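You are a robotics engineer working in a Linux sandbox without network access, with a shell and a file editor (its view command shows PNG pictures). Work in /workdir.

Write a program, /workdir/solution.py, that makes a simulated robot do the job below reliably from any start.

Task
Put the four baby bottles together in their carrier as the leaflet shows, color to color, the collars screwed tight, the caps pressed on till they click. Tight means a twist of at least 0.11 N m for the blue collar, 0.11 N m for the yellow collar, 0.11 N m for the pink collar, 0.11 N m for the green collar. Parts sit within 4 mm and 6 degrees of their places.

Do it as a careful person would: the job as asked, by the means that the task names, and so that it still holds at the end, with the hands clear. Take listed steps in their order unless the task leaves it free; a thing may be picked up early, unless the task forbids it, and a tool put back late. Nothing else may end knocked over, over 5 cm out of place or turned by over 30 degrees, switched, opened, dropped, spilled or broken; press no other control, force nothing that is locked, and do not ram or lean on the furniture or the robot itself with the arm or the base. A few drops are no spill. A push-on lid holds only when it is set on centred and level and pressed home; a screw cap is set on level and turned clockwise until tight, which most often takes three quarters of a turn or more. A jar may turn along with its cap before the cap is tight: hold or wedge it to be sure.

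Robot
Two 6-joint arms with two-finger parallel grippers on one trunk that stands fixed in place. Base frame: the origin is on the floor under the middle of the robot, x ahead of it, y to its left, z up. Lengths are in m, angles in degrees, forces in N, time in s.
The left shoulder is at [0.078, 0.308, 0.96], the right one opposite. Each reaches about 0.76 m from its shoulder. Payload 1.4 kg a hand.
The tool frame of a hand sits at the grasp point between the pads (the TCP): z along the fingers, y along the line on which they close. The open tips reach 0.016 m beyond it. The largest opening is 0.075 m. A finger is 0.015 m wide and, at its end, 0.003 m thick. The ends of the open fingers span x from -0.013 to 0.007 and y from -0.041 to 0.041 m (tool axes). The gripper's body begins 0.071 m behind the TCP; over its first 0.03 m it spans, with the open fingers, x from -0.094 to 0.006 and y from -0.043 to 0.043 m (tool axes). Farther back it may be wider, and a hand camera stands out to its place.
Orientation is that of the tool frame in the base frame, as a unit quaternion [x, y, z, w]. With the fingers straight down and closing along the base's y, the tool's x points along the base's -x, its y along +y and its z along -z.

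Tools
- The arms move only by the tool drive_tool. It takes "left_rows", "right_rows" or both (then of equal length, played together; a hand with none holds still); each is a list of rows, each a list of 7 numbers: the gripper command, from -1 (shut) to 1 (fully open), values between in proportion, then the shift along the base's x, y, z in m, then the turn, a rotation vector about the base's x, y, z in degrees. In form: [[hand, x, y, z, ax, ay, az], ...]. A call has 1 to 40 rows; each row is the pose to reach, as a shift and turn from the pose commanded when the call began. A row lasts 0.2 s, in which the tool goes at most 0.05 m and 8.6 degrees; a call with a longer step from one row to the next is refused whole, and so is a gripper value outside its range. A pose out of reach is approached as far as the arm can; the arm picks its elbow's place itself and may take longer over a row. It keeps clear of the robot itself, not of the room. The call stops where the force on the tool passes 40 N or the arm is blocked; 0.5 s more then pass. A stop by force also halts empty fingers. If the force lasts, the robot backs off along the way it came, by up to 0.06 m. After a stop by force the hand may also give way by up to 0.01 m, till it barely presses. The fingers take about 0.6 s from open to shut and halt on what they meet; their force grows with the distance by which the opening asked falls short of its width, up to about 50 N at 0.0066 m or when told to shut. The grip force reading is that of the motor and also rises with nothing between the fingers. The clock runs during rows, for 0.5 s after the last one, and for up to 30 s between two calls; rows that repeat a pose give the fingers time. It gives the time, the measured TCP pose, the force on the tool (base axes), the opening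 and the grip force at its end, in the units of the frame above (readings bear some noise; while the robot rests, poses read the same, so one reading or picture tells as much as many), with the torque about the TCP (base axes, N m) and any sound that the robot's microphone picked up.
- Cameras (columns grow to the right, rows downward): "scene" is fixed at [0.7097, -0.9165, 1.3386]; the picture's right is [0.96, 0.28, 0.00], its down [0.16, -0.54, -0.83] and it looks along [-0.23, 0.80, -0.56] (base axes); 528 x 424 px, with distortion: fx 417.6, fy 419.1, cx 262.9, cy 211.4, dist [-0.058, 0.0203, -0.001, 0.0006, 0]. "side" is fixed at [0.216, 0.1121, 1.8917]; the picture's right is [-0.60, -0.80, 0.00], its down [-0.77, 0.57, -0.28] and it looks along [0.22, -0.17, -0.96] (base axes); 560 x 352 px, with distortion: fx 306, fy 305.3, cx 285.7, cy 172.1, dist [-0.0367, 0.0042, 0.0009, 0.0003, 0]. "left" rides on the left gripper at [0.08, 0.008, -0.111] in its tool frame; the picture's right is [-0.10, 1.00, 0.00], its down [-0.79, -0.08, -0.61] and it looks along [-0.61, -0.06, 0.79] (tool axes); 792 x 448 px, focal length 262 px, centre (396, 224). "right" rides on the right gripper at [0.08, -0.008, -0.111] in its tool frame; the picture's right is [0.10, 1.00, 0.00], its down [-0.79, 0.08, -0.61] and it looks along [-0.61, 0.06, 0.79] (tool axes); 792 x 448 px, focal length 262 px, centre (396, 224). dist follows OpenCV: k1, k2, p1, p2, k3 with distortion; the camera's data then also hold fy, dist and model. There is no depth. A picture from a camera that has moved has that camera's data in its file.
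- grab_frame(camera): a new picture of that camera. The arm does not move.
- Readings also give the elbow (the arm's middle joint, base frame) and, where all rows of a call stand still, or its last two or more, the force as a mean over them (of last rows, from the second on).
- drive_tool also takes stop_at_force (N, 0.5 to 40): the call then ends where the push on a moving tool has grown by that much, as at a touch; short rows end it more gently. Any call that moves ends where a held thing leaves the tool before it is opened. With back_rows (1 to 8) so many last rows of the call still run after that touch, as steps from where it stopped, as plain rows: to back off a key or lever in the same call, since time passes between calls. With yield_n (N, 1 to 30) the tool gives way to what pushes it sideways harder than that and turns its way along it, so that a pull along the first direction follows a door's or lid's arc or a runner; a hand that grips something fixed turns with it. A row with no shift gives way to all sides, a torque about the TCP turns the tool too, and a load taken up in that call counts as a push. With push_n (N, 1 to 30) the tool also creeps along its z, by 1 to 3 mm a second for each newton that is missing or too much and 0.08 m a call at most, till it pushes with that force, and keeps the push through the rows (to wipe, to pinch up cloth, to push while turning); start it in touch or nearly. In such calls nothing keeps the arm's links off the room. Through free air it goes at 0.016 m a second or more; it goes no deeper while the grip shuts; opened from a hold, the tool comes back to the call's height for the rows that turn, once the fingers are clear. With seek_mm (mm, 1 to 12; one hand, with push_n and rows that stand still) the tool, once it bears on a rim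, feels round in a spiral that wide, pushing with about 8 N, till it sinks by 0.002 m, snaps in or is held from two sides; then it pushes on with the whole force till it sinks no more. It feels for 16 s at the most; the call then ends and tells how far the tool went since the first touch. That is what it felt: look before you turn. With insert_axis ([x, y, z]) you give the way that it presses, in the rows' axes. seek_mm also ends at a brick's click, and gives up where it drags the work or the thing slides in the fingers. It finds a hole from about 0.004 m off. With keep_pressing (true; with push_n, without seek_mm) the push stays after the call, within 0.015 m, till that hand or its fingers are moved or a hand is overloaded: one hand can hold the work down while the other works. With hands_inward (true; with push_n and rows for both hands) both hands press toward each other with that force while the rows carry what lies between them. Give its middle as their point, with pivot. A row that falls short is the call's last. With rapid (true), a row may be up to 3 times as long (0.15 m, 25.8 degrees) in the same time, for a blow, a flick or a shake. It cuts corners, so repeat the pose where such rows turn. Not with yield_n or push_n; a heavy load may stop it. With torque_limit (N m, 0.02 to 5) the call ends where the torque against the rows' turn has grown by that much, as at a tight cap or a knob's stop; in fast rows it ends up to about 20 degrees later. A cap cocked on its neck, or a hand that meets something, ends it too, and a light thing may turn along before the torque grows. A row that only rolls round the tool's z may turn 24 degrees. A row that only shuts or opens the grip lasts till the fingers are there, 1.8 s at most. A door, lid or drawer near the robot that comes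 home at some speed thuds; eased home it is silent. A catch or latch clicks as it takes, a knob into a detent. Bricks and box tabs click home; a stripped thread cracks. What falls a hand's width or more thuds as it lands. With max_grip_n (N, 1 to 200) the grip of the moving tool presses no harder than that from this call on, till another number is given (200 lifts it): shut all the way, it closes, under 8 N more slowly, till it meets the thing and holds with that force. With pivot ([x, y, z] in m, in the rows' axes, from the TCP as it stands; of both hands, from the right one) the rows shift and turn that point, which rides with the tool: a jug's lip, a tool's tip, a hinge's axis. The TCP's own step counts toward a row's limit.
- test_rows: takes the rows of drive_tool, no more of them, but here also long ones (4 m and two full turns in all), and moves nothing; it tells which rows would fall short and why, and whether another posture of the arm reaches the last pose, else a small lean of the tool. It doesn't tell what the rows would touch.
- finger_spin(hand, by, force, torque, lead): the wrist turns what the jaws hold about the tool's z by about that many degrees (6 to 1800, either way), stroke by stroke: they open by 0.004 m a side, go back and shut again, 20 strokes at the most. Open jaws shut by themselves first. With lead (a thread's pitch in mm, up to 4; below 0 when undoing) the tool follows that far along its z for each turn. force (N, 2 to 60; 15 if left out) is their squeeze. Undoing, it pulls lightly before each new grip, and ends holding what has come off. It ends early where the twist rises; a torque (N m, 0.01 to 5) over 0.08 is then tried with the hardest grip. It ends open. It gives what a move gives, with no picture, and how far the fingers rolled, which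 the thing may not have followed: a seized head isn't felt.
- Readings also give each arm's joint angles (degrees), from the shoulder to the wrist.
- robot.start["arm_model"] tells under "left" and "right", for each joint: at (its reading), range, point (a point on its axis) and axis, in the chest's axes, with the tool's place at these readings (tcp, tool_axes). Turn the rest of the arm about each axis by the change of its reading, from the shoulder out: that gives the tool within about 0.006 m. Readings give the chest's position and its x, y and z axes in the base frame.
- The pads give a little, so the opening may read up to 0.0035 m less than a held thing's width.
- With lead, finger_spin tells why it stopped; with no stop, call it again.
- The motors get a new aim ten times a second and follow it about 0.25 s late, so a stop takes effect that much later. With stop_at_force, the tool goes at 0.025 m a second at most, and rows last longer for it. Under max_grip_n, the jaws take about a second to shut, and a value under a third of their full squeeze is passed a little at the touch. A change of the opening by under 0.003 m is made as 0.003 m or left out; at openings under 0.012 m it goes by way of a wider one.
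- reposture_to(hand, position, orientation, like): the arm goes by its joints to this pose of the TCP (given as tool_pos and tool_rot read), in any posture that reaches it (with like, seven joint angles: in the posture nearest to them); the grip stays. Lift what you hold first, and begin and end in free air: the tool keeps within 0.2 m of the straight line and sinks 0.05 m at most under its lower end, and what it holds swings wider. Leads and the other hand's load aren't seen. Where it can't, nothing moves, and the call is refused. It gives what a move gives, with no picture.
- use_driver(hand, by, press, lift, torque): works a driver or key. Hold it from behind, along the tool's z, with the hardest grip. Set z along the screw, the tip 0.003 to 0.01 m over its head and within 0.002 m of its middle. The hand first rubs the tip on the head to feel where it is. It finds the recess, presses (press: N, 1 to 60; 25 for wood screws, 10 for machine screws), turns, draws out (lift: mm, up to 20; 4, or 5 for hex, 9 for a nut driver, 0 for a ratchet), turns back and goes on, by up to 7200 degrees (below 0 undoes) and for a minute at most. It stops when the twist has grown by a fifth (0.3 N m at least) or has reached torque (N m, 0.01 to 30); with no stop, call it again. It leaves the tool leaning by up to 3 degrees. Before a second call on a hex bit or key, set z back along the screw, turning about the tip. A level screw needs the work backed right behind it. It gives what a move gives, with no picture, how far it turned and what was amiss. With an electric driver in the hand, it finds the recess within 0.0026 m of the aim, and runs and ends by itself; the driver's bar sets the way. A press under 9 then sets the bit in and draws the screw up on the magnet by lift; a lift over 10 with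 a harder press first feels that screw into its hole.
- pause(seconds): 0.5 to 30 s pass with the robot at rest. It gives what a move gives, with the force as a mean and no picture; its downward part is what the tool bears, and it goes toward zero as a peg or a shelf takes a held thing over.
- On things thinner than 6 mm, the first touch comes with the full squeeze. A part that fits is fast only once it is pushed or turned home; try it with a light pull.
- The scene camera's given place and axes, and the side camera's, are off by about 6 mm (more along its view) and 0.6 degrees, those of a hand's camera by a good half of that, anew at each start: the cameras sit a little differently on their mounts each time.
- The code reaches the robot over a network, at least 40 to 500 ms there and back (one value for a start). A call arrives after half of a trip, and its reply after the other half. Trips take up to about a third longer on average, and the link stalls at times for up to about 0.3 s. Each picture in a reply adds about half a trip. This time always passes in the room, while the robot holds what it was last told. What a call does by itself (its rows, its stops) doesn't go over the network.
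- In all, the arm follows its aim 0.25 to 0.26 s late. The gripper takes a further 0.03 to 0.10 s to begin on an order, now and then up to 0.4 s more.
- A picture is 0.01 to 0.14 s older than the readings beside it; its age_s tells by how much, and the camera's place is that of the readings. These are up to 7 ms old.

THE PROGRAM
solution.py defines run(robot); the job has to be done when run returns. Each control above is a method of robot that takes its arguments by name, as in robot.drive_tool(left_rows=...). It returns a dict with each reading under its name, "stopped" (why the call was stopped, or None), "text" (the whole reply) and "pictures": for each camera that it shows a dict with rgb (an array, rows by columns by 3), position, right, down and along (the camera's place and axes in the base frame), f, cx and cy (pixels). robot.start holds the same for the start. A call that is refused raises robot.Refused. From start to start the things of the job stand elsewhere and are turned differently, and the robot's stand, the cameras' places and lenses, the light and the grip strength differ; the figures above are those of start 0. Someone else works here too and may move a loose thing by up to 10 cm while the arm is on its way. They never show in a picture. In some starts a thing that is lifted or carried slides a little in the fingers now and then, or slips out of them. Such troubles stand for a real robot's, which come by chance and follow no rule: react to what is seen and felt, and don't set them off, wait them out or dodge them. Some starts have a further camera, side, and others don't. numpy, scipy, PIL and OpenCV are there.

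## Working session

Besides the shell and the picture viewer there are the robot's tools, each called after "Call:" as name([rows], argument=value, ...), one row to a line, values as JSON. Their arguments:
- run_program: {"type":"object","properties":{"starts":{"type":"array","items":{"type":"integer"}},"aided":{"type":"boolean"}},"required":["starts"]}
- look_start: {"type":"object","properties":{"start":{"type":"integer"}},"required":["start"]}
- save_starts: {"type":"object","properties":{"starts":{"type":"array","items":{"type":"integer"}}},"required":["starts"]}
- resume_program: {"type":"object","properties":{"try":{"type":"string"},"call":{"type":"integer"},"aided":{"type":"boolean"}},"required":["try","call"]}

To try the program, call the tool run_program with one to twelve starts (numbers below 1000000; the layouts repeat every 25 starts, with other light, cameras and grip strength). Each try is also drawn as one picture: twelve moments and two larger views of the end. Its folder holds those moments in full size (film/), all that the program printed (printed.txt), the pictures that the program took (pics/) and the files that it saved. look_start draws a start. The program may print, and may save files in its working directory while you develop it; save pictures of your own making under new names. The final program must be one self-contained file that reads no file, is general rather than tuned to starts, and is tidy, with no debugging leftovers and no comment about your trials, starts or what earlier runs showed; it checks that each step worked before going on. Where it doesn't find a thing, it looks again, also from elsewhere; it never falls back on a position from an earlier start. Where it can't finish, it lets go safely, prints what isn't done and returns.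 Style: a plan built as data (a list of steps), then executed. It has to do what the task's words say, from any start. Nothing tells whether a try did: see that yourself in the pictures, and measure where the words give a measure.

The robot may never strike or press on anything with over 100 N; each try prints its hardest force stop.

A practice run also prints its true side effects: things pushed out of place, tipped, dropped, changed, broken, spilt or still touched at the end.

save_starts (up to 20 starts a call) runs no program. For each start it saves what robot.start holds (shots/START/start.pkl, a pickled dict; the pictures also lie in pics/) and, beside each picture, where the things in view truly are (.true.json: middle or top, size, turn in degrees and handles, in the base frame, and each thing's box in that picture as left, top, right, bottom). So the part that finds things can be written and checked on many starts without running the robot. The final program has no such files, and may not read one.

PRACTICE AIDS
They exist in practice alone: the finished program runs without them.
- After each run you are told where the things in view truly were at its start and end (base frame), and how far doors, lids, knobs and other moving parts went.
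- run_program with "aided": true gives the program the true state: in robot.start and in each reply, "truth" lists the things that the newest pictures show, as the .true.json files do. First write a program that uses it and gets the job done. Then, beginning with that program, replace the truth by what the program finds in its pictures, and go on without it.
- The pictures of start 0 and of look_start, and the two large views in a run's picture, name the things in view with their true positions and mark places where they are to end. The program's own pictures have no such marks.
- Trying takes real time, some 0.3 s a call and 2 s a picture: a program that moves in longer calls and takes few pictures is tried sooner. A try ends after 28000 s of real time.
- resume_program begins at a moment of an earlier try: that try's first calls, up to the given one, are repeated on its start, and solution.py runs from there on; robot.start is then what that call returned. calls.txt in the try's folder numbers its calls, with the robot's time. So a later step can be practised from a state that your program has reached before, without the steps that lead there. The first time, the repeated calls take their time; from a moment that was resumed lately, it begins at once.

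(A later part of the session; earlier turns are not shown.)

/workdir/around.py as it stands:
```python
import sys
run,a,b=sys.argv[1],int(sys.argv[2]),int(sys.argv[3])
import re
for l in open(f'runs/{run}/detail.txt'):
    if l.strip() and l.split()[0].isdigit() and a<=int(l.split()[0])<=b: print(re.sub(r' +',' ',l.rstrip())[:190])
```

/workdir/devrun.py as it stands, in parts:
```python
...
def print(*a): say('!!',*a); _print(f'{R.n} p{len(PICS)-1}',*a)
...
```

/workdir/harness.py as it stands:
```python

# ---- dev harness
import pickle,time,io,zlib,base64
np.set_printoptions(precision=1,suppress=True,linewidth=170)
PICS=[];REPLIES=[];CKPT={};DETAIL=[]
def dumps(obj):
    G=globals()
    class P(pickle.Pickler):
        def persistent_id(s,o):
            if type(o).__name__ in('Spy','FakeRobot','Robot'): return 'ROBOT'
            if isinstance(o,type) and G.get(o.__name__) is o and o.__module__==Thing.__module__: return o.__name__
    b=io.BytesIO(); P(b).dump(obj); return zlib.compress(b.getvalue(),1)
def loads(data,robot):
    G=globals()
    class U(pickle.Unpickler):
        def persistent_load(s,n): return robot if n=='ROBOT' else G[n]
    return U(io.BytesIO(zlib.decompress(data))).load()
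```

View /workdir/tmp/e2.png

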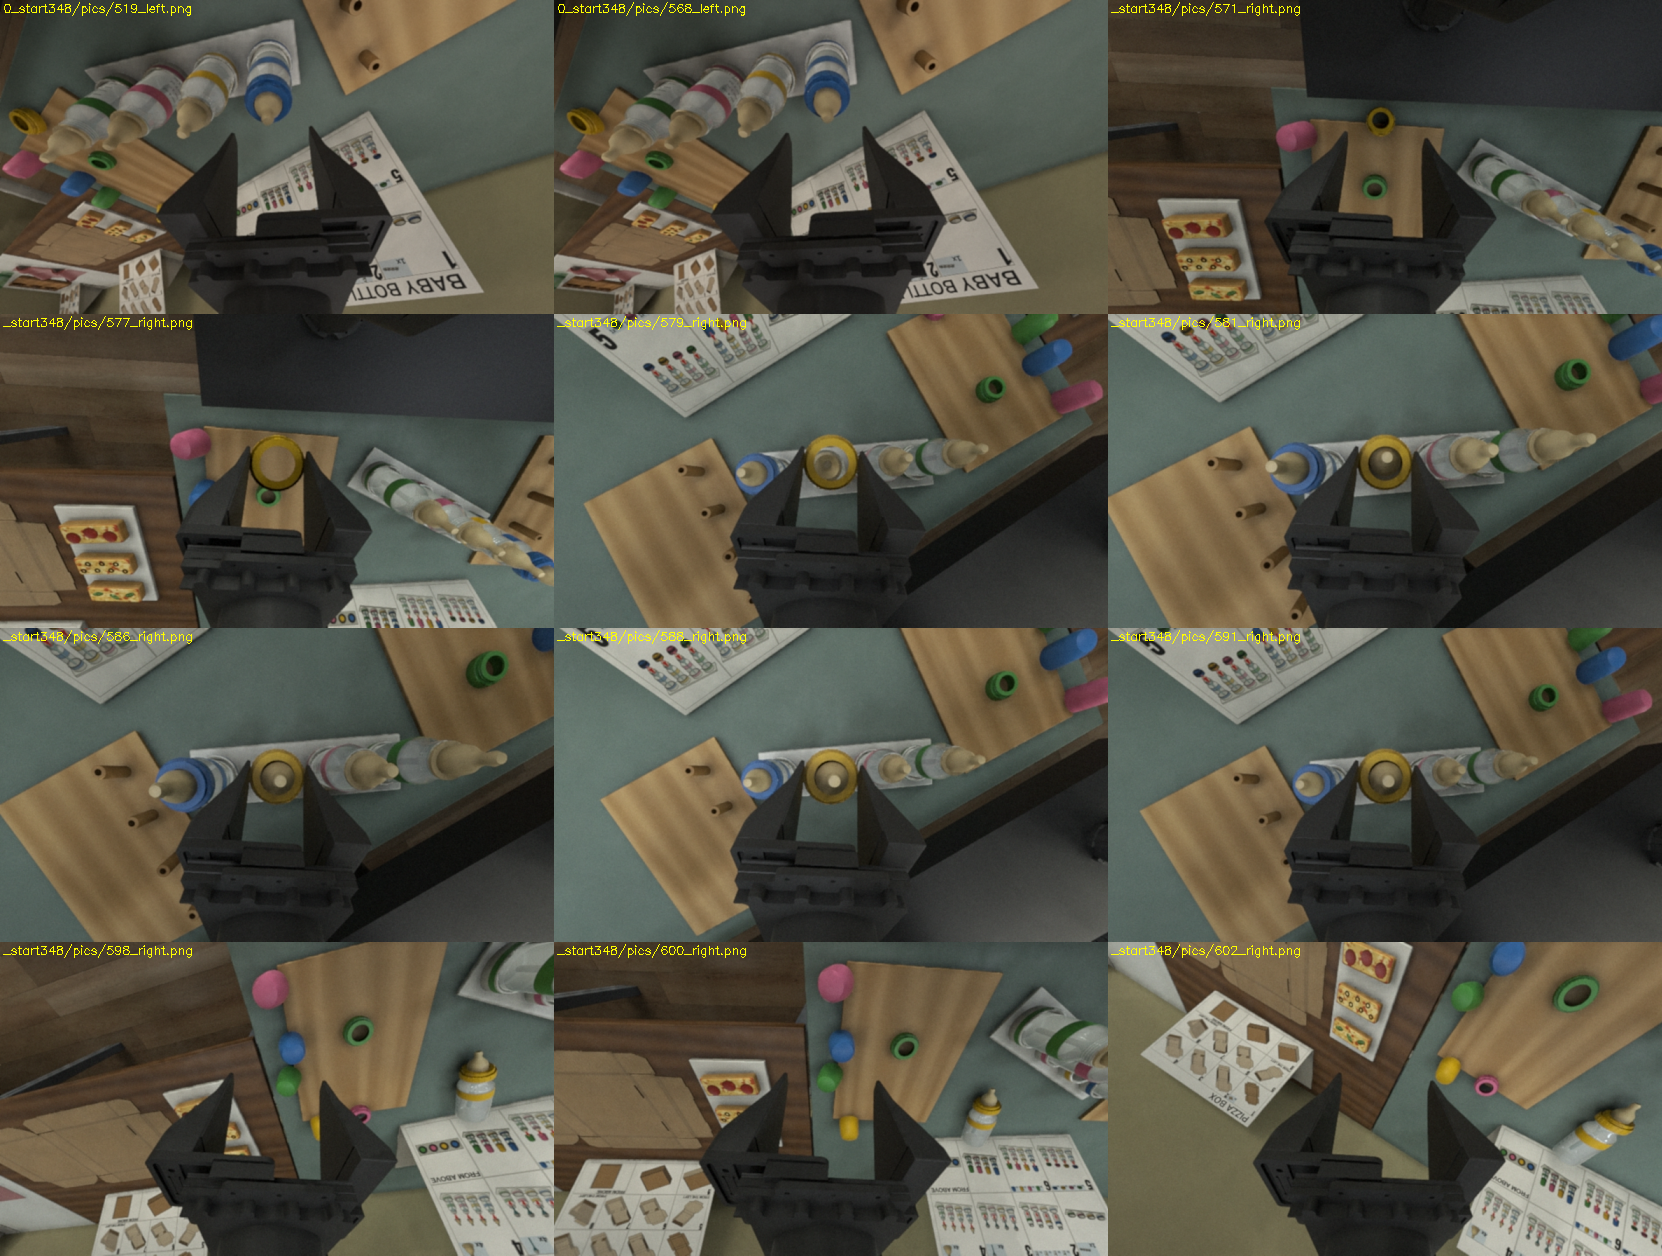

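```bash
cd /workdir && cat > solution.py <<'E'
import numpy as np
def show(tag,r):
    print(tag,'tcp',r.get('right_tool_pos'),r.get('right_tool_rot'),'w',r.get('right_gripper_width'),'F',r.get('right_ft_force'))
    for t in r.get('truth') or []:
        s=str(t)
        if 'yellow' in s or 'carrier' in s or 'nipple' in s: print('   ',s[:330])
def run(robot):
    show('start',robot.start)
    show('grab',robot.grab_frame(camera='right'))
    r=robot.drive_tool(right_rows=[[-1,0,0,0.004*k,0,0,0] for k in range(1,6)]); show('up',r); show('grab',robot.grab_frame(camera='right'))
E
```

```text
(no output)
```

Call:
resume_program(try="040_start348", call=534, aided=true)

```text
start 348: the program ran to its end; ended at 1060 s after 3 calls; force stops 0; side effects: bottle yellow collar is still touched; picture: runs/041_start348/film.png
truly, at the start (base frame, m): bottle carrier middle [0.381, -0.016, 0.758], turned -139.0 degrees; blue baby bottle middle [0.22, 0.389, 0.808], turned -23.0 degrees; vent tube middle [0.539, 0.779, 0.752], turned -44.0 degrees; bottle nipple middle [0.293, -0.257, 0.77], turned -43.0 degrees; yellow baby bottle middle [0.599, 0.253, 0.766], turned 90.0 degrees; vent tube middle [0.314, 0.2, 0.806], turned 88.0 degrees; bottle nipple middle [0.351, -0.292, 0.77], turned -15.0 degrees; pink baby bottle middle [0.424, 0.492, 0.767], turned -13.0 degrees; vent tube middle [0.396, 0.238, 0.761], turned 97.0 degrees; bottle nipple middle [0.495, -0.513, 0.761], turned -99.0 degrees; green baby bottle middle [0.324, 0.377, 0.776], turned -102.0 degrees; vent tube middle [0.496, 0.177, 0.757], turned -73.0 degrees; bottle nipple middle [0.515, -0.223, 0.765], turned -83.0 degrees; blue collar middle [0.405, -0.359, 0.758], turned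 88.0 degrees; blue bottle cap middle [0.322, -0.473, 0.774], turned -4.0 degrees; yellow collar middle [0.199, -0.348, 0.757], turned 63.0 degrees
truly, at the end (base frame, m): bottle carrier middle [0.335, -0.033, 0.758], turned -115.0 degrees; blue baby bottle middle [0.387, 0.08, 0.809], turned 156.0 degrees; vent tube middle [0.285, -0.144, 0.825], turned 147.0 degrees; bottle nipple middle [0.316, -0.069, 0.891], turned -10.0 degrees; yellow baby bottle middle [0.351, 0.004, 0.812], turned 123.0 degrees; vent tube middle [0.387, 0.08, 0.825], turned -68.0 degrees; bottle nipple middle [0.348, 0.005, 0.894], turned 30.0 degrees; pink baby bottle middle [0.317, -0.07, 0.809], turned 161.0 degrees; vent tube middle [0.35, 0.005, 0.828], turned 70.0 degrees; bottle nipple middle [0.387, 0.08, 0.891], turned -168.0 degrees; green baby bottle middle [0.284, -0.144, 0.809], turned -123.0 degrees; vent tube middle [0.317, -0.069, 0.825], turned 109.0 degrees; bottle nipple middle [0.284, -0.143, 0.891], turned -129.0 degrees; blue collar middle [0.387, 0.08, 0.867], turned 12.0 degrees; blue bottle cap middle [0.323, -0.473, 0.774], turned -4.0 degrees; yellow collar middle [0.35, 0.005, 0.876], turned -151.0 degrees
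le nipple', 'centre': [0.284, -0.143, 0.891], 'size': [0.035, 0.035, 0.042], 'yaw': -129.0, 'tilt': 0, 'foot_top_z': [0.87, 0.912]}
    {'name': 'yellow collar', 'centre': [0.352, 0.004, 0.873], 'size': [0.048, 0.049, 0.019], 'yaw': -151.0, 'tilt': 0, 'foot_top_z': [0.863, 0.883]}
up tcp [0.3525, 0.0062, 0.9043] [0.915, -0.281, 0.277, 0.088] w 0.0469 F [0.8, -1.6, -3.3]
    {'name': 'bottle carrier', 'centre': [0.335, -0.033, 0.758], 'size': [0.33, 0.09, 0.036], 'yaw': -115.0, 'tilt': 0, 'foot_top_z': [0.74, 0.776]}
    {'name': 'bottle nipple', 'centre': [0.316, -0.069, 0.891], 'size': [0.035, 0.035, 0.042], 'yaw': -10.0, 'tilt': 0, 'foot_top_z': [0.87, 0.912]}
    {'name': 'yellow baby bottle', 'centre': [0.351, 0.004, 0.812], 'size': [0.052, 0.053, 0.118], 'yaw': 123.0, 'tilt': 1, 'foot_top_z': [0.752, 0.872]}
    {'name': 'bottle nipple', 'centre': [0.348, 0.005, 0.894], 'size': [0.035, 0.035, 0.042], 'yaw': 30.0, 'tilt': 1, 'foot_top_z': [0.872, 0.915]}
    {'name': 'bottle nipple', 'centre': [0.387, 0.08, 0.891], 'size': [0.035, 0.035, 0.042], 'yaw': -168.0, 'tilt': 0, 'foot_top_z': [0.87, 0.912]}
    {'name': 'bottle nipple', 'centre': [0.284, -0.143, 0.891], 'size': [0.035, 0.035, 0.042], 'yaw': -129.0, 'tilt': 0, 'foot_top_z': [0.87, 0.912]}
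    {'name': 'yellow collar', 'centre': [0.35, 0.005, 0.876], 'size': [0.048, 0.049, 0.019], 'yaw': -151.0, 'tilt': 1, 'foot_top_z': [0.865, 0.886]}
grab tcp None None w None F None
    {'name': 'bottle carrier', 'centre': [0.335, -0.033, 0.758], 'size': [0.33, 0.09, 0.036], 'yaw': -115.0, 'tilt': 0, 'foot_top_z': [0.74, 0.776]}
    {'name': 'bottle nipple', 'centre': [0.316, -0.069, 0.891], 'size': [0.035, 0.035, 0.042], 'yaw': -10.0, 'tilt': 0, 'foot_top_z': [0.87, 0.912]}
    {'name': 'yellow baby bottle', 'centre': [0.351, 0.004, 0.812], 'size': [0.052, 0.053, 0.118], 'yaw': 123.0, 'tilt': 1, 'foot_top_z': [0.752, 0.872]}
    {'name': 'bottle nipple', 'centre': [0.348, 0.005, 0.894], 'size': [0.035, 0.035, 0.042], 'yaw': 30.0, 'tilt': 1, 'foot_top_z': [0.872, 0.915]}
    {'name': 'bottle nipple', 'centre': [0.387, 0.08, 0.891], 'size': [0.035, 0.035, 0.042], 'yaw': -168.0, 'tilt': 0, 'foot_top_z': [0.87, 0.912]}
    {'name': 'bottle nipple', 'centre': [0.284, -0.143, 0.891], 'size': [0.035, 0.035, 0.042], 'yaw': -129.0, 'tilt': 0, 'foot_top_z': [0.87, 0.912]}
    {'name': 'yellow collar', 'centre': [0.35, 0.005, 0.876], 'size': [0.048, 0.049, 0.019], 'yaw': -151.0, 'tilt': 1, 'foot_top_z': [0.865, 0.886]}
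```

```bash
cd /workdir && cp solution.py probe_041.py && cp bak/final_040.py solution.py
sed -n 17,200p harness.py | cut -c1-220; cat build.py; grep -h -i "insert" runs/037_start22[12]/detail.txt | head -30 | cut -c1-200
```

```text
    return U(io.BytesIO(zlib.decompress(data))).load()
"""build.py final | dev[:EXPFILE] [RUN CALL] [NAME=VALUE...]"""
import sys,base64,pickle,os
MODS=[m[:-3] for m in sorted(os.listdir('src')) if m[1]=='_' and m.endswith('.py')]
if __name__=='__main__':
    s=''.join(open(f'src/{m}.py').read() for m in MODS)
    args=[a for a in sys.argv[1:] if '=' not in a]
    if args[0]!='final':
        s+=open('harness.py').read()
        if len(args)>1:
            C=pickle.load(open(f'runs/{args[1]}/ckpt.pkl','rb')); n=int(args[2])
            s+='\nRESUME=(%d,base64.b64decode(%r))\n'%(n,base64.b64encode(C[n]))
        else: s+='\nRESUME=None\n'
        s+=open('devrun.py').read()
        if ':' in args[0]: s+=open(args[0].split(':')[1]+'.py').read()
        s+=''.join(a+'\n' for a in sys.argv[1:] if '=' in a)
    open('solution.py','w').write(s)
91 t195 p36    inserted bottle True rise1.0 aside1.2 tilt0.5
111 t233 p42    inserted bottle True rise0.1 aside1.5 tilt1.1
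131 t274 p48    inserted bottle True rise3.2 aside3.6 tilt4.7
152 t318 p54    inserted bottle True rise-1.3 aside1.7 tilt0.7
237 t496 p86    inserted tube True rise-0.5 aside3.9 tilt0.3
254 t530 p91    inserted tube True rise-0.0 aside3.1 tilt1.1
277 t585 p97    inserted tube True rise10.7 aside10.3 tilt4.0
312 t669 p106    inserted tube True rise0.9 aside1.1 tilt0.6
330 t701 p112    inserted nipple True rise-0.1 aside1.4 tilt0.4
349 t733 p118    inserted nipple True rise-1.9 aside0.4 tilt0.5
368 t768 p124    inserted nipple True rise-2.0 aside1.2 tilt0.5
387 t800 p130    inserted nipple True rise1.0 aside0.9 tilt0.5
406 t835 p136    inserted collar True rise-0.4 aside0.2 tilt0.8
474 t989 p144    inserted collar True rise1.2 aside0.9 tilt2.8
544 t1156 p152    inserted collar True rise0.8 aside1.4 tilt0.9
623 t1341 p160    inserted collar True rise0.1 aside0.7 tilt1.0
701 t1522 p168    inserted cap True rise-2.1 aside1.0 tilt1.1
732 t1574 p177    inserted cap True rise-2.9 aside0.8 tilt0.9
760 t1626 p185    inserted cap True rise-1.9 aside1.7 tilt0.8
790 t1682 p193    inserted cap True rise-0.3 aside0.5 tilt0.2
92 t173 p36    inserted bottle True rise-0.1 aside1.4 tilt0.4
112 t204 p42    inserted bottle True rise0.2 aside1.7 tilt0.2
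132 t240 p48    inserted bottle True rise-0.0 aside2.1 tilt0.3
151 t271 p54    inserted bottle True rise0.1 aside1.2 tilt0.4
170 t302 p59    inserted tube True rise-0.2 aside5.0 tilt1.2
190 t344 p64    inserted tube True rise-1.4 aside1.3 tilt0.6
284 t520 p101    inserted tube True rise3.2 aside7.4 tilt1.7
317 t582 p110    inserted tube True rise0.3 aside1.4 tilt0.6
339 t617 p116    inserted nipple True rise-1.5 aside1.1 tilt0.2
359 t645 p122    inserted nipple True rise-0.5 aside1.2 tilt0.6
```

```bash
cd /workdir && cat devrun.py | cut -c1-240; grep -h "inserted collar True" runs/03[2-7]*/detail.txt | wc -l; grep "inserted collar False" runs/03[2-7]*/detail.txt | cut -c1-200;  grep -h "inserted collar True" runs/03[2-7]*/detail.txt | sed 's/.*rise//; s/aside//; s/tilt//' | python -c "
import sys,numpy as np
A=np.loadtxt(sys.stdin); print(np.percentile(A,[0,5,50,95,99,100],axis=0))"
```

```text
class Spy:
    def __init__(s,r,n=0): s.r=r; s.start=r.start; s.Refused=r.Refused; s.n=n; s.truth=r.start.get('truth',[]); s.t=0
    def __getattr__(s,name):
        def f(**k):
            s.n+=1; o=getattr(s.r,name)(**k)
            if o.get('truth'): s.truth=o['truth']
            if name!='grab_frame':
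                s.t=o.get('time_s',s.t); o.pop('pictures',None)
                REPLIES.append((s.n,name,k,{a:b for a,b in o.items() if a!='truth'}))
                extra=[l for l in o['text'].split('\n') if not l.startswith(('left_','right_','time_s','chest','stops so far')) and 'joints allow a turn' not in l]
                if any(extra): say('   ##',' | '.join(extra)[:300])
            return o
        return f
R=H=None; _print=print
def say(*a): DETAIL.append(f'{R.n} t{R.t:.0f} p{len(PICS)-1} '+' '.join(map(str,a)))
def print(*a): say('!!',*a); _print(f'{R.n} p{len(PICS)-1}',*a)
def true_of(th):
    c=[t for t in R.truth if th.kind in t['name'].split()[-1] and (th.colour not in COLOURS or th.colour in t['name'])]
    if not c or th.pose is None: return ''
    m=th.middle+(th.kind=='carrier')*.015*UP; t=min(c,key=lambda t:np.linalg.norm(m-t['centre'])); d=(m-t['centre'])*1e3
    return f" T{d} tilt {th.tilt/DEG:.0f}/{t['tilt']}" if np.linalg.norm(d)<40 or th.colour in COLOURS else ' T?'
def wrap(cls,name):
    def deco(g):
        f=getattr(cls,name); setattr(cls,name,lambda *a,**k:g(f,*a,**k))
    return deco
def snap(): return [(t.kind,t.colour,t.pose.copy()) for t in H.world.things if t.pose is not None]
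@wrap(Arm,'look')
def _(f,a):
    v=f(a); PICS.append(dict(hand=a.name,angles=v.angles,opening=v.opening,pose=v.pose,mount=a.mount,note='',things=[],n=R.n,truth=R.truth,focal=v.focal,all=snap(),fits=[])); return v
@wrap(Workplace,'fit')
def _(f,w,th,views,leeway,moves):
    t0=time.process_time(); o=f(w,th,views,leeway,moves); new=replace(th,pose=o.pose); held=any(a.load is th for a in w.arms); P=PICS[-1]
    R3=views[0].tool[:3,:3].T if held else np.eye(3)
    say(f"   {'hold' if held else 'sight'} {th} s{o.support:.2f} n{o.edges} p{paint_match(new,views,w.standing(th))[0]:.2f} d{R3@(new.middle-th.middle)*1e3} a{angle_between(new.pose[:3,2],th.pose[:3,2])/DEG:.1f}"+true_of(new)+(' MULTI' if t
    P['fits'].append(dict(thing=(th.kind,th.colour,th.pose.copy()),riders=[(t.kind,t.colour,t.pose.copy()) for t in w.riders(th)],pose=o.pose,support=o.support,held=held))
    P['things']+=[(t.kind,t.colour,o.pose@invert(th.pose)@t.pose) for t in [th,*w.riders(th)]]; P['note']+=f'{th.kind[:3]}{o.support:.2f} '; return o
@wrap(Workplace,'sits')
def _(f,w,part,colour,views,*l):
    o=f(w,part,colour,views,*l); seat=w.seat(part.kind,colour,part in w.fast).pose; tr=replace(part,pose=seat); O=w.standing(part); V=best_views(tr,views,O,6)
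    fit=fit_edges(tr,V,O,[2*MM]*3+[3*DEG]*3,3,9); tr.pose=fit.pose; miss=apply(invert(seat)@fit.pose,part.shape.middle)-part.shape.middle
    say(f'   sits {part} {o} s{fit.support:.2f} n{fit.edges} miss{miss*1e3} a{angle_between(fit.pose[:3,2],seat[:3,2])/DEG:.1f}'+true_of(tr))
    PICS[-1]['things'].insert(0,(part.kind,part.colour,fit.pose)); PICS[-1]['note']+=f'sits{o}'; return o
@wrap(Workplace,'locate')
def _(f,w,views):
    lost=[t for t in w.things if t.pose is None]; f(w,views)
    say('located',[f'{t} {"NONE" if t.pose is None else np.round(t.middle*1e3)}' for t in lost if len(lost)<15 or t.pose is None])
@wrap(Workplace,'refit')
def _(f,w,th,views):
    m=th.middle; o=f(w,th,views)
    if len(views)<6 or not o: say(f'   refit {th} {o} d{(th.middle-m)*1e3}'+true_of(th))
    return o
@wrap(Arm,'shut')
def _(f,a,force): f(a,force); say(f'   shut {a.opening*1e3:.1f} f{a.reply[a.name+"_grasp_force"]} z{a.pose[2,3]*1e3:.1f}')
@wrap(Arm,'bear')
def _(f,a,P,F): f(a,P,F); say(f'   bear {np.reshape(F,(-1,3))[-1]} F{a.force} Mz{a.moment[2]:.2f} d{(a.pose[:3,3]-P[-1][:3,3])*1e3}')
@wrap(Arm,'slide')
def _(f,a,goal,speed=.5,**k):
    f(a,goal,speed,**k)
    if speed<.16: say(f'   slid miss{(a.pose[:3,3]-goal[:3,3])*1e3} F{a.force}')
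@wrap(Hands,'take')
def _(f,h,m): say(f'  take {m.thing} {m.arm.name} cost{m.cost:.1f} w{m.grasp.width*1e3:.0f} lean{np.arctan2(m.grasp.pose[0,2],-m.grasp.pose[2,2])/DEG:.0f} at{m.thing.middle*1e3} tilt{m.thing.tilt/DEG:.0f} lane{m.stop.lane*1e3} open{m.stop.o
@wrap(Hands,'lay')
def _(f,h,a,spot): say(f'  lay {a.load} at{spot.pose[:3,3]*1e3}'); f(h,a,spot)
@wrap(Hands,'insert')
def _(f,h,a,spot,*r):
    o=f(h,a,spot,*r); m=invert(spot.pose)@a.pose@a.hold
    say(f'   inserted {a.load.kind} {o} rise{m[2,3]*1e3:.1f} aside{np.hypot(*m[:2,3])*1e3:.1f} tilt{angle_between(m[:3,2],UP)/DEG:.1f}'); return o
def ckpt(h,label): CKPT[R.n]=dumps(h); say('CKPT',label)
for _n in('fetch','put','screw','press','inspect'):
    @wrap(Hands,_n)
    def _(f,h,*a,_n=_n):
        ckpt(h,' '.join((_n,*a)))
        if R.n>=STOP_AT or (_n,*a[:1]) == STOP_STEP: raise KeyboardInterrupt
        f(h,*a)
@wrap(Hands,'get_clear')
def _(f,h): say('CLEAR'); f(h)
@wrap(Hands,'survey')
def _(f,h):
    say('SURVEY')
    if h.surveys>=MAX_SURVEYS: raise KeyboardInterrupt
    return f(h)
STOP_AT=1500; MAX_SURVEYS=4; STOP_STEP=None; EXPERIMENT=AFTER=None
_run=run; _init=Hands.__init__
def run(robot):
    global R,H
    R=Spy(robot,RESUME[0] if RESUME else 0)
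    def init(h,r):
        global H
        H=h
        if RESUME: h.__dict__.update(loads(RESUME[1],R).__dict__); Hands.explore=lambda *a:None; Hands.fetch=Hands.fetch if RESUME[0]<62 else Hands.explore
        else: _init(h,r)
    Hands.__init__=init
    try: EXPERIMENT(Hands(R)) if EXPERIMENT else (_run(R),AFTER and AFTER(H))
    except KeyboardInterrupt: pass
    finally:
        _print(f'calls {R.n} t{R.t:.0f} cpu {time.process_time():.0f}')
        pickle.dump((PICS,REPLIES),open('log.pkl','wb')); pickle.dump(CKPT,open('ckpt.pkl','wb')); open('detail.txt','w').write('\n'.join(DETAIL)+'\n')
193
runs/032_start149/detail.txt:425 t741 p141    inserted collar False rise10.6 aside10.4 tilt3.4
runs/032_start158/detail.txt:505 t993 p135    inserted collar False rise8.9 aside12.2 tilt2.6
runs/032_start158/detail.txt:513 t1004 p138    inserted collar False rise11.0 aside11.7 tilt2.9
runs/032_start159/detail.txt:408 t716 p139    inserted collar False rise10.1 aside16.8 tilt3.8
runs/033_start178/detail.txt:587 t1375 p142    inserted collar False rise9.5 aside2.0 tilt1.5
runs/035_start215/detail.txt:641 t1242 p168    inserted collar False rise9.5 aside5.9 tilt2.4
runs/037_start238/detail.txt:531 t977 p131    inserted collar False rise9.4 aside11.1 tilt2.8
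runs/037_start240/detail.txt:637 t1183 p169    inserted collar False rise10.9 aside12.3 tilt3.3
[[-2.4    0.1    0.1  ]
 [-1.     0.2    0.3  ]
 [ 0.2    0.7    1.1  ]
 [ 1.4    1.5    3.14 ]
 [ 2.308  2.408  6.24 ]
 [ 3.2    3.6    7.2  ]]
```

```bash
cd /workdir && for r in 032_start149 032_start158 032_start159 033_start178 035_start215 037_start238 037_start240; do echo == $r; grep -B5 "inserted collar False" runs/$r/detail.txt | sed 's/  */ /g' | cut -c1-130; done; echo; echo CAPS; grep -B4 "inserted cap False" runs/03[2-7]*/detail.txt | sed 's/  */ /g; s/runs.//; s/.detail.txt//' | cut -c1-140 | head -70; python - <<'E'
import glob,re
n=0
for f in glob.glob('runs/03[2-7]*/detail.txt'):
    inlay=False
    for l in open(f):
        if ' lay ' in l and 'cap' in l: inlay=True
        if 'inserted cap True' in l or '!!' in l: inlay=False
        if inlay and ('snap' in l or 'click' in l): print(f,l[:150].strip()); n+=1
print('snaps while held',n)
E
```

```text
== 032_start149
419 t728 p140 hold blue collar s0.83 n108 p0.90 d[-0.9 0. 0.3] a1.9 T[-0.3 0.9 -0.8] tilt 2/1
419 t728 p140 sight blue bottle s0.52 n240 p1.01 d[ 0.4 0.1 -0.2] a0.2 T[-0.4 0.7 -1.8] tilt 0/0
421 t731 p141 hold blue collar s0.76 n56 p0.90 d[-0.6 0. 1. ] a0.3 T[0.2 0.9 0.2] tilt 1/2
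421 t731 p141 sight blue bottle s0.66 n209 p1.01 d[ 0.7 -0.3 1.1] a0.2 T[ 0.3 0.4 -0.7] tilt 0/0
424 t736 p141 slid miss[ 8.9 2.4 14.3] F[-2.4 0.7 5.5]
425 t741 p141 inserted collar False rise10.6 aside10.4 tilt3.4
== 032_start158
500 t984 p134 hold pink collar s0.74 n137 p0.73 d[-0.6 0.1 0.9] a0.2
500 t984 p134 sight pink bottle s0.55 n256 p0.95 d[ 1. -0.3 -1.2] a1.0 T[-1.8 -1.2 -0.4] tilt 1/0
502 t986 p135 hold pink collar s0.70 n117 p0.75 d[-0.2 0.1 0.4] a0.1
502 t986 p135 sight pink bottle s0.50 n225 p0.95 d[ 0.7 0.4 -0.3] a0.4 T[-1.1 -0.8 -0.7] tilt 0/0
505 t993 p135 slid miss[ 8.9 7.2 12.6] F[1.5 2.7 5.6]
505 t993 p135 inserted collar False rise8.9 aside12.2 tilt2.6
--
509 t997 p137 hold pink collar s0.75 n129 p0.83 d[ 0. -0.2 1.2] a2.4
509 t997 p137 sight pink bottle s0.53 n247 p0.97 d[-0.7 -1.2 0.1] a0.7 T[ 0.8 -1.3 -1. ] tilt 1/0
511 t999 p138 hold pink collar s0.76 n100 p0.86 d[-0.4 -0. 0.7] a0.1
511 t999 p138 sight pink bottle s0.60 n168 p0.96 d[-2.4 0.8 0.5] a0.5 T[-1.6 -0.4 -0.5] tilt 1/0
513 t1004 p138 slid miss[ 5.6 7.3 14.7] F[2.6 1.8 3.7]
513 t1004 p138 inserted collar False rise11.0 aside11.7 tilt2.9
== 032_start159
403 t708 p138 hold blue collar s0.72 n133 p0.68 d[-0.3 -0. 0.6] a0.7 T[ 0.4 -0.5 -0.6] tilt 1/1
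403 t708 p138 sight blue bottle s0.53 n270 p0.96 d[ 0.6 -1.1 -0.9] a0.6 T[ 0.1 -1.2 -1.7] tilt 1/0
405 t711 p139 hold blue collar s0.74 n105 p0.78 d[-0.7 -0.1 0.8] a0.5 T[-0.2 -1. -0.3] tilt 0/0
405 t711 p139 sight blue bottle s0.54 n144 p0.99 d[-0.1 -0.7 0.7] a0.5 T[ 0. -1.8 -1. ] tilt 0/0
408 t716 p139 slid miss[15.4 -2.8 13.6] F[-1.5 -0.1 7.1]
408 t716 p139 inserted collar False rise10.1 aside16.8 tilt3.8
== 033_start178
580 t1353 p141 hold green collar s0.58 n163 p0.50 d[-0.7 0.1 1. ] a0.7
580 t1353 p141 sight green bottle s0.56 n226 p0.81 d[-0.6 -0.5 0.5] a0.2 T[-0.5 0.8 -0.4] tilt 0/0
582 t1357 p142 hold green collar s0.58 n141 p0.58 d[-0.3 -0. 0.2] a0.5
582 t1357 p142 sight green bottle s0.63 n146 p0.85 d[-0.8 0.6 1.7] a0.3 T[-1.3 1.4 1.4] tilt 0/0
585 t1364 p142 slid miss[ 1.3 0.9 13.2] F[3.5 2.8 9.9]
587 t1375 p142 inserted collar False rise9.5 aside2.0 tilt1.5
== 035_start215
634 t1222 p167 hold green collar s0.74 n137 p0.80 d[-0.2 -0. 0.5] a0.6
634 t1222 p167 sight green bottle s0.50 n256 p0.94 d[ 0.6 1.1 -2.4] a0.4 T[-0.8 0.5 -3.1] tilt 0/0 MULTI
636 t1225 p168 hold green collar s0.71 n119 p0.76 d[-0.1 -0.1 0.1] a0.5
636 t1225 p168 sight green bottle s0.59 n202 p1.00 d[ 0.7 1. -0.1] a0.0 T[-0.1 1.5 -3.2] tilt 0/0
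639 t1231 p168 slid miss[ 6. 4.5 13.7] F[1.5 2.6 5.9]
641 t1242 p168 inserted collar False rise9.5 aside5.9 tilt2.4
== 037_start238
526 t969 p130 hold green collar s0.75 n139 p0.76 d[-0.6 0. 0.8] a0.1
526 t969 p130 sight green bottle s0.59 n288 p1.01 d[-0.2 0.8 -1. ] a0.5 T[-2. 0.6 -1.4] tilt 0/0
528 t971 p131 hold green collar s0.75 n108 p0.82 d[-0.6 0.1 1. ] a0.1
528 t971 p131 sight green bottle s0.73 n150 p1.01 d[ 2.1 -0.7 -0.1] a0.4 T[ 0.1 -0.1 -1.5] tilt 0/0
531 t977 p131 slid miss[ 3.7 10.8 13.1] F[0.6 0.3 5.7]
531 t977 p131 inserted collar False rise9.4 aside11.1 tilt2.8
== 037_start240
632 t1175 p168 hold green collar s0.73 n133 p0.64 d[-0.2 -0.1 0.5] a0.5
632 t1175 p168 sight green bottle s0.48 n250 p0.99 d[ 0.1 -1.4 -1.9] a1.0 T[-0.8 0.2 -2.3] tilt 1/0 MULTI
634 t1177 p169 hold green collar s0.71 n114 p0.68 d[-0.5 0.1 0.5] a0.4
634 t1177 p169 sight green bottle s0.52 n169 p1.00 d[ 2.4 0. -0.5] a0.7 T[ 1.6 0.2 -2.8] tilt 1/0
637 t1183 p169 slid miss[ 4.8 11.6 14.5] F[0.5 2.1 4.6]
637 t1183 p169 inserted collar False rise10.9 aside12.3 tilt3.3

CAPS
032_start147-710 t1412 p183 sight yellow bottle s0.59 n175 p0.89 d[-0.3 0.1 -0.3] a0.5 T[-1.3 -1. 0.3] tilt 0/0
032_start147-712 t1415 p184 hold yellow cap s0.64 n78 p0.92 d[ 0.3 0. -0.5] a0.7
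032_start147-712 t1415 p184 sight yellow bottle s0.74 n142 p0.96 d[ 1.2 -0.3 0.3] a0.2 T[-0.1 -1.4 0.6] tilt 0/0
032_start147-715 t1420 p184 slid miss[2.8 5.1 7. ] F[-0.5 -0.1 3.3]
032_start147:717 t1430 p184 inserted cap False rise3.0 aside7.1 tilt2.0
--
032_start148-730 t1446 p183 sight yellow bottle s0.62 n231 p0.91 d[-1. -0.4 -0.4] a0.5 T[-1.5 -0.2 -0.5] tilt 0/0
032_start148-732 t1448 p184 hold yellow cap s0.67 n74 p0.94 d[-0.1 -0.1 0.2] a0.2
032_start148-732 t1448 p184 sight yellow bottle s0.69 n135 p0.99 d[ 0.7 -1. 0.4] a0.2 T[-0.8 -1.1 -0.1] tilt 0/0
032_start148-735 t1454 p184 slid miss[2.7 3.5 7.2] F[0.8 0.2 3.7]
032_start148:737 t1463 p184 inserted cap False rise3.5 aside5.8 tilt2.0
--
032_start157-809 t1780 p221 sight green bottle s0.61 n204 p0.73 d[0.8 0.6 0.2] a0.1 T[-0.8 1.5 -0.3] tilt 0/0
032_start157-811 t1783 p222 hold green cap s0.66 n71 p0.87 d[ 1.7 -0.1 -1.4] a1.0
032_start157-811 t1783 p222 sight green bottle s0.68 n115 p0.70 d[ 0.4 -1.5 0.8] a0.2 T[-0.4 0.1 0.5] tilt 0/0
032_start157-814 t1790 p222 slid miss[-1.4 0.8 7. ] F[0.8 0. 6.4]
032_start157:816 t1800 p222 inserted cap False rise3.6 aside1.1 tilt0.3
--
032_start164-747 t1464 p190 sight pink bottle s0.70 n121 p0.97 d[0.5 0.3 0.4] a0.1 T[-0.7 0.7 0.2] tilt 0/0
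032_start164-750 t1470 p190 slid miss[3. 2.3 4.6] F[-1.3 -0.6 4.2]
032_start164-751 t1470 p191 hold pink cap s0.63 n70 p0.92 d[-1. 0. -0.1] a11.8
032_start164-751 t1470 p191 sight pink bottle s0.72 n114 p0.97 d[-0.4 0.1 0.6] a0.2 T[-1.2 0.9 0.9] tilt 0/0
032_start164:751 t1470 p191 inserted cap False rise1.2 aside0.2 tilt10.9
--
033_start175-769 t1443 p195 sight green bottle s0.62 n253 p0.96 d[-1. -0.6 -1.1] a0.4 T[-2.1 0.3 0.3] tilt 0/0
033_start175-771 t1446 p196 hold green cap s0.68 n73 p0.95 d[ 0.3 -0.1 -0.2] a0.3
033_start175-771 t1446 p196 sight green bottle s0.71 n137 p0.97 d[ 0.9 -0.8 0. ] a0.3 T[-1.2 -0.5 0.3] tilt 0/0
033_start175-774 t1451 p196 slid miss[0.5 3.7 7.2] F[1.9 2.8 5.5]
033_start175:776 t1460 p196 inserted cap False rise3.4 aside1.1 tilt1.1
--
033_start177-781 t1475 p200 sight white carrier s0.60 n1094 p0.55 d[-0.8 0.8 -2. ] a0.3 T[-1.4 0.2 -2. ] tilt 0/0
033_start177-783 t1478 p201 hold pink cap s0.74 n91 p0.89 d[ 0.9 -0.5 -0.7] a1.4
033_start177-783 t1478 p201 sight pink bottle s0.70 n74 p0.87 d[0.9 1.3 0. ] a0.1 T[-0.3 2.5 -1.5] tilt 0/0
033_start177-786 t1483 p201 slid miss[-5.1 1.2 12. ] F[3.2 0.7 7. ]
033_start177:788 t1493 p201 inserted cap False rise5.8 aside5.9 tilt1.5
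--
033_start177-792 t1497 p203 sight white carrier s0.58 n932 p0.75 d[ 0.6 -0.7 -0.1] a0.4 T[-1.1 -0.1 -1.8] tilt 0/0
033_start177-794 t1499 p204 hold pink cap s0.71 n89 p0.89 d[ 0.1 -0.2 0.1] a1.0
033_start177-794 t1499 p204 sight white carrier s0.57 n801 p0.85 d[0.3 0.9 0.8] a0.3 T[-0.8 0.8 -1.1] tilt 0/0
033_start177-797 t1505 p204 slid miss[-1.5 0.6 11. ] F[1.5 0.3 5.6]
033_start177:799 t1515 p204 inserted cap False rise7.2 aside2.3 tilt1.6
--
033_start177-803 t1518 p206 sight white carrier s0.58 n701 p0.53 d[ 0.5 -0.6 -1. ] a0.3 T[-1.4 -0.3 -1.9] tilt 0/0
033_start177-805 t1520 p207 hold pink cap s0.79 n86 p0.88 d[-0.1 -0.1 -0.1] a0.5
033_start177-805 t1520 p207 sight white carrier s0.56 n708 p0.84 d[0.3 1.3 0.3] a0.3 T[-1.2 1. -1.7] tilt 0/0
033_start177-808 t1526 p207 slid miss[-2.5 1.9 11.3] F[1.3 0.1 5.4]
033_start177:810 t1536 p207 inserted cap False rise6.8 aside5.0 tilt2.2
--
033_start177-814 t1539 p209 sight white carrier s0.58 n624 p0.55 d[ 0.2 -0.7 0.3] a0.3 T[-1.1 -0. -1.2] tilt 0/0
033_start177-816 t1542 p210 hold pink cap s0.72 n91 p0.90 d[ 0.1 -0.1 -0. ] a0.2
033_start177-816 t1542 p210 sight white carrier s0.54 n687 p0.73 d[ 0.8 -0.2 -0.1] a0.4 T[-0.4 -0.2 -1.3] tilt 0/0
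033_start177-819 t1547 p210 slid miss[-1.9 1.1 11. ] F[ 2.6 -0.9 5.9]
033_start177:821 t1558 p210 inserted cap False rise6.8 aside2.5 tilt2.2
--
033_start178-751 t1757 p177 sight green bottle s0.70 n123 p0.86 d[-0.5 -0.1 0.6] a0.1 T[-2.2 0.6 1.3] tilt 0/0
033_start178-754 t1764 p177 slid miss[1.2 3.4 5.9] F[0.7 0.4 5. ]
033_start178-755 t1764 p178 hold green cap s0.68 n63 p0.75 d[ 1. -0.1 -0.4] a4.3
033_start178-755 t1764 p178 sight green bottle s0.47 n125 p0.80 d[2.2 3.6 2.2] a0.6 T[-1.1 2.2 2.4] tilt 1/4 MULTI
033_start178:755 t1764 p178 inserted cap False rise-0.2 aside1.0 tilt5.6
--
033_start180-668 t1493 p157 sight yellow bottle s0.56 n200 p0.96 d[-0.5 -0.6 -0.6] a0.1 T[-1.7 -0.8 0.2] tilt 0/0
033_start180-670 t1496 p158 hold yellow cap s0.61 n77 p0.92 d[ 0.7 -0. -1.7] a1.9
033_start180-670 t1496 p158 sight yellow bottle s0.71 n151 p1.01 d[ 0.8 -0.2 0.4] a0.3 T[-1. -1. 0.6] tilt 0/0
033_start180-673 t1503 p158 slid miss[0.8 2.1 8.5] F[3. 4.9 1.8]
033_start180:675 t1514 p158 inserted cap False rise4.3 aside6.5 tilt2.1
--
033_start180-712 t1592 p168 sight white carrier s0.55 n847 p0.75 d[ 0.8 -0.6 -1. ] a0.5 T[ 1.8 -0.8 -0.3] tilt 0/0
033_start180-714 t1595 p169 hold pink cap s0.75 n92 p0.91 d[ 0.4 -0.2 -0.8] a0.9
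033_start180-714 t1595 p169 sight white carrier s0.54 n821 p0.86 d[-0.5 -0. 0.3] a0.5 T[ 1.3 -0.8 0.1] tilt 0/0
033_start180-717 t1603 p169 slid miss[2.6 1.6 6.8] F[0.6 3.2 4.5]
runs/033_start177/detail.txt 738 t1404 p187    ## heard: snap
snaps while held 1
```

```bash
cd /workdir && python around.py 033_start177 728 750; grep -n "clicked\|heard" src/*.py; grep -h "inserted cap" runs/03[2-7]*/detail.txt | awk '{print $6}' | sort | uniq -c
```

```text
728 t1389 p184 slid miss[-1.2 0.2 -0.7] F[0. 1.1 0.4]
729 t1391 p184 shut 46.0 f11.3 z899.2
731 t1393 p185 hold blue cap s0.72 n73 p0.94 d[-1.9 -1. 2. ] a4.8 T[-1.7 1. -1.7] tilt 19/18
731 t1393 p185 lay blue cap at[446.6 120.2 872.4]
733 t1397 p186 hold blue cap s0.69 n74 p0.86 d[-0.9 -0.1 1.4] a0.3 T[-1.3 -1.2 -1. ] tilt 1/0
733 t1397 p186 sight blue bottle s0.57 n217 p0.92 d[ 0.2 0. -0. ] a0.4 T[-1. -0.8 0.2] tilt 0/0
735 t1399 p187 hold blue cap s0.66 n73 p0.88 d[-0.3 -0. 0.8] a0.8 T[-1.7 0.2 -0.9] tilt 1/1
735 t1399 p187 sight blue bottle s0.64 n122 p0.96 d[ 0.5 0.9 -0.1] a0.1 T[-0.5 0.1 0.1] tilt 0/0
738 t1404 p187 ## heard: snap
738 t1404 p187 slid miss[-1.2 -1.6 2.3] F[ 2.7 -0.7 4.2]
739 t1404 p188 hold blue cap s0.60 n74 p0.89 d[ 0.2 -0.1 0.4] a1.1 T[-3.1 -1.5 0.5] tilt 1/0
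739 t1404 p188 sight blue bottle s0.65 n112 p1.01 d[ 0.3 -2.2 -0.2] a0.2 T[-1.2 -1.2 -0.1] tilt 0/0
739 t1404 p188 inserted cap True rise-1.0 aside3.0 tilt0.9
742 t1408 p189 sight blue bottle s0.63 n116 p0.95 d[-0. 1.3 -0.1] a0.2 T[-0.2 0.1 -0.1] tilt 0/0
742 t1408 p189 sits blue cap True s0.61 n106 miss[ 1.6 -2.4 -0.7] a2.4 T[-3. 0.8 1.4] tilt 2/0
742 t1408 p189 CKPT put cap yellow
742 t1408 p189 take yellow cap right cost0.1 w46 lean23 at[ 339.4 -327.4 774. ] tilt0 lane[ 0. 0. 48.] open62
745 t1413 p190 sight yellow cap s0.66 n100 p1.01 d[-0.1 1.8 0. ] a0.2
747 t1417 p190 slid miss[-0.1 -0.1 0.1] F[0. 0.2 1.4]
748 t1419 p190 shut 44.0 f9.0 z782.0
750 t1421 p191 hold yellow cap s0.73 n72 p0.92 d[-2.3 -0.4 2.2] a0.3
750 t1421 p191 lay yellow cap at[391.1 60.9 873.1]
src/b_arm.py:61:        self.grip, self.heard, self.shunned, self.astray = 1.0, "", [], False
src/b_arm.py:108:    def clicked(self):
src/b_arm.py:109:        return "snap" in self.heard or "click" in self.heard
src/b_arm.py:155:            sound = self.reply.get("heard") or ""
src/b_arm.py:156:            self.heard += sound
src/d_shapes.py:151:    clicked: bool = False
src/j_skills.py:354:        move.arm.heard = ""
src/j_skills.py:356:        move.thing.clicked = move.arm.clicked
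src/j_skills.py:401:        arm.heard = ""
src/j_skills.py:405:            if arm.clicked or cap.clicked:
     37 False
    201 True
```

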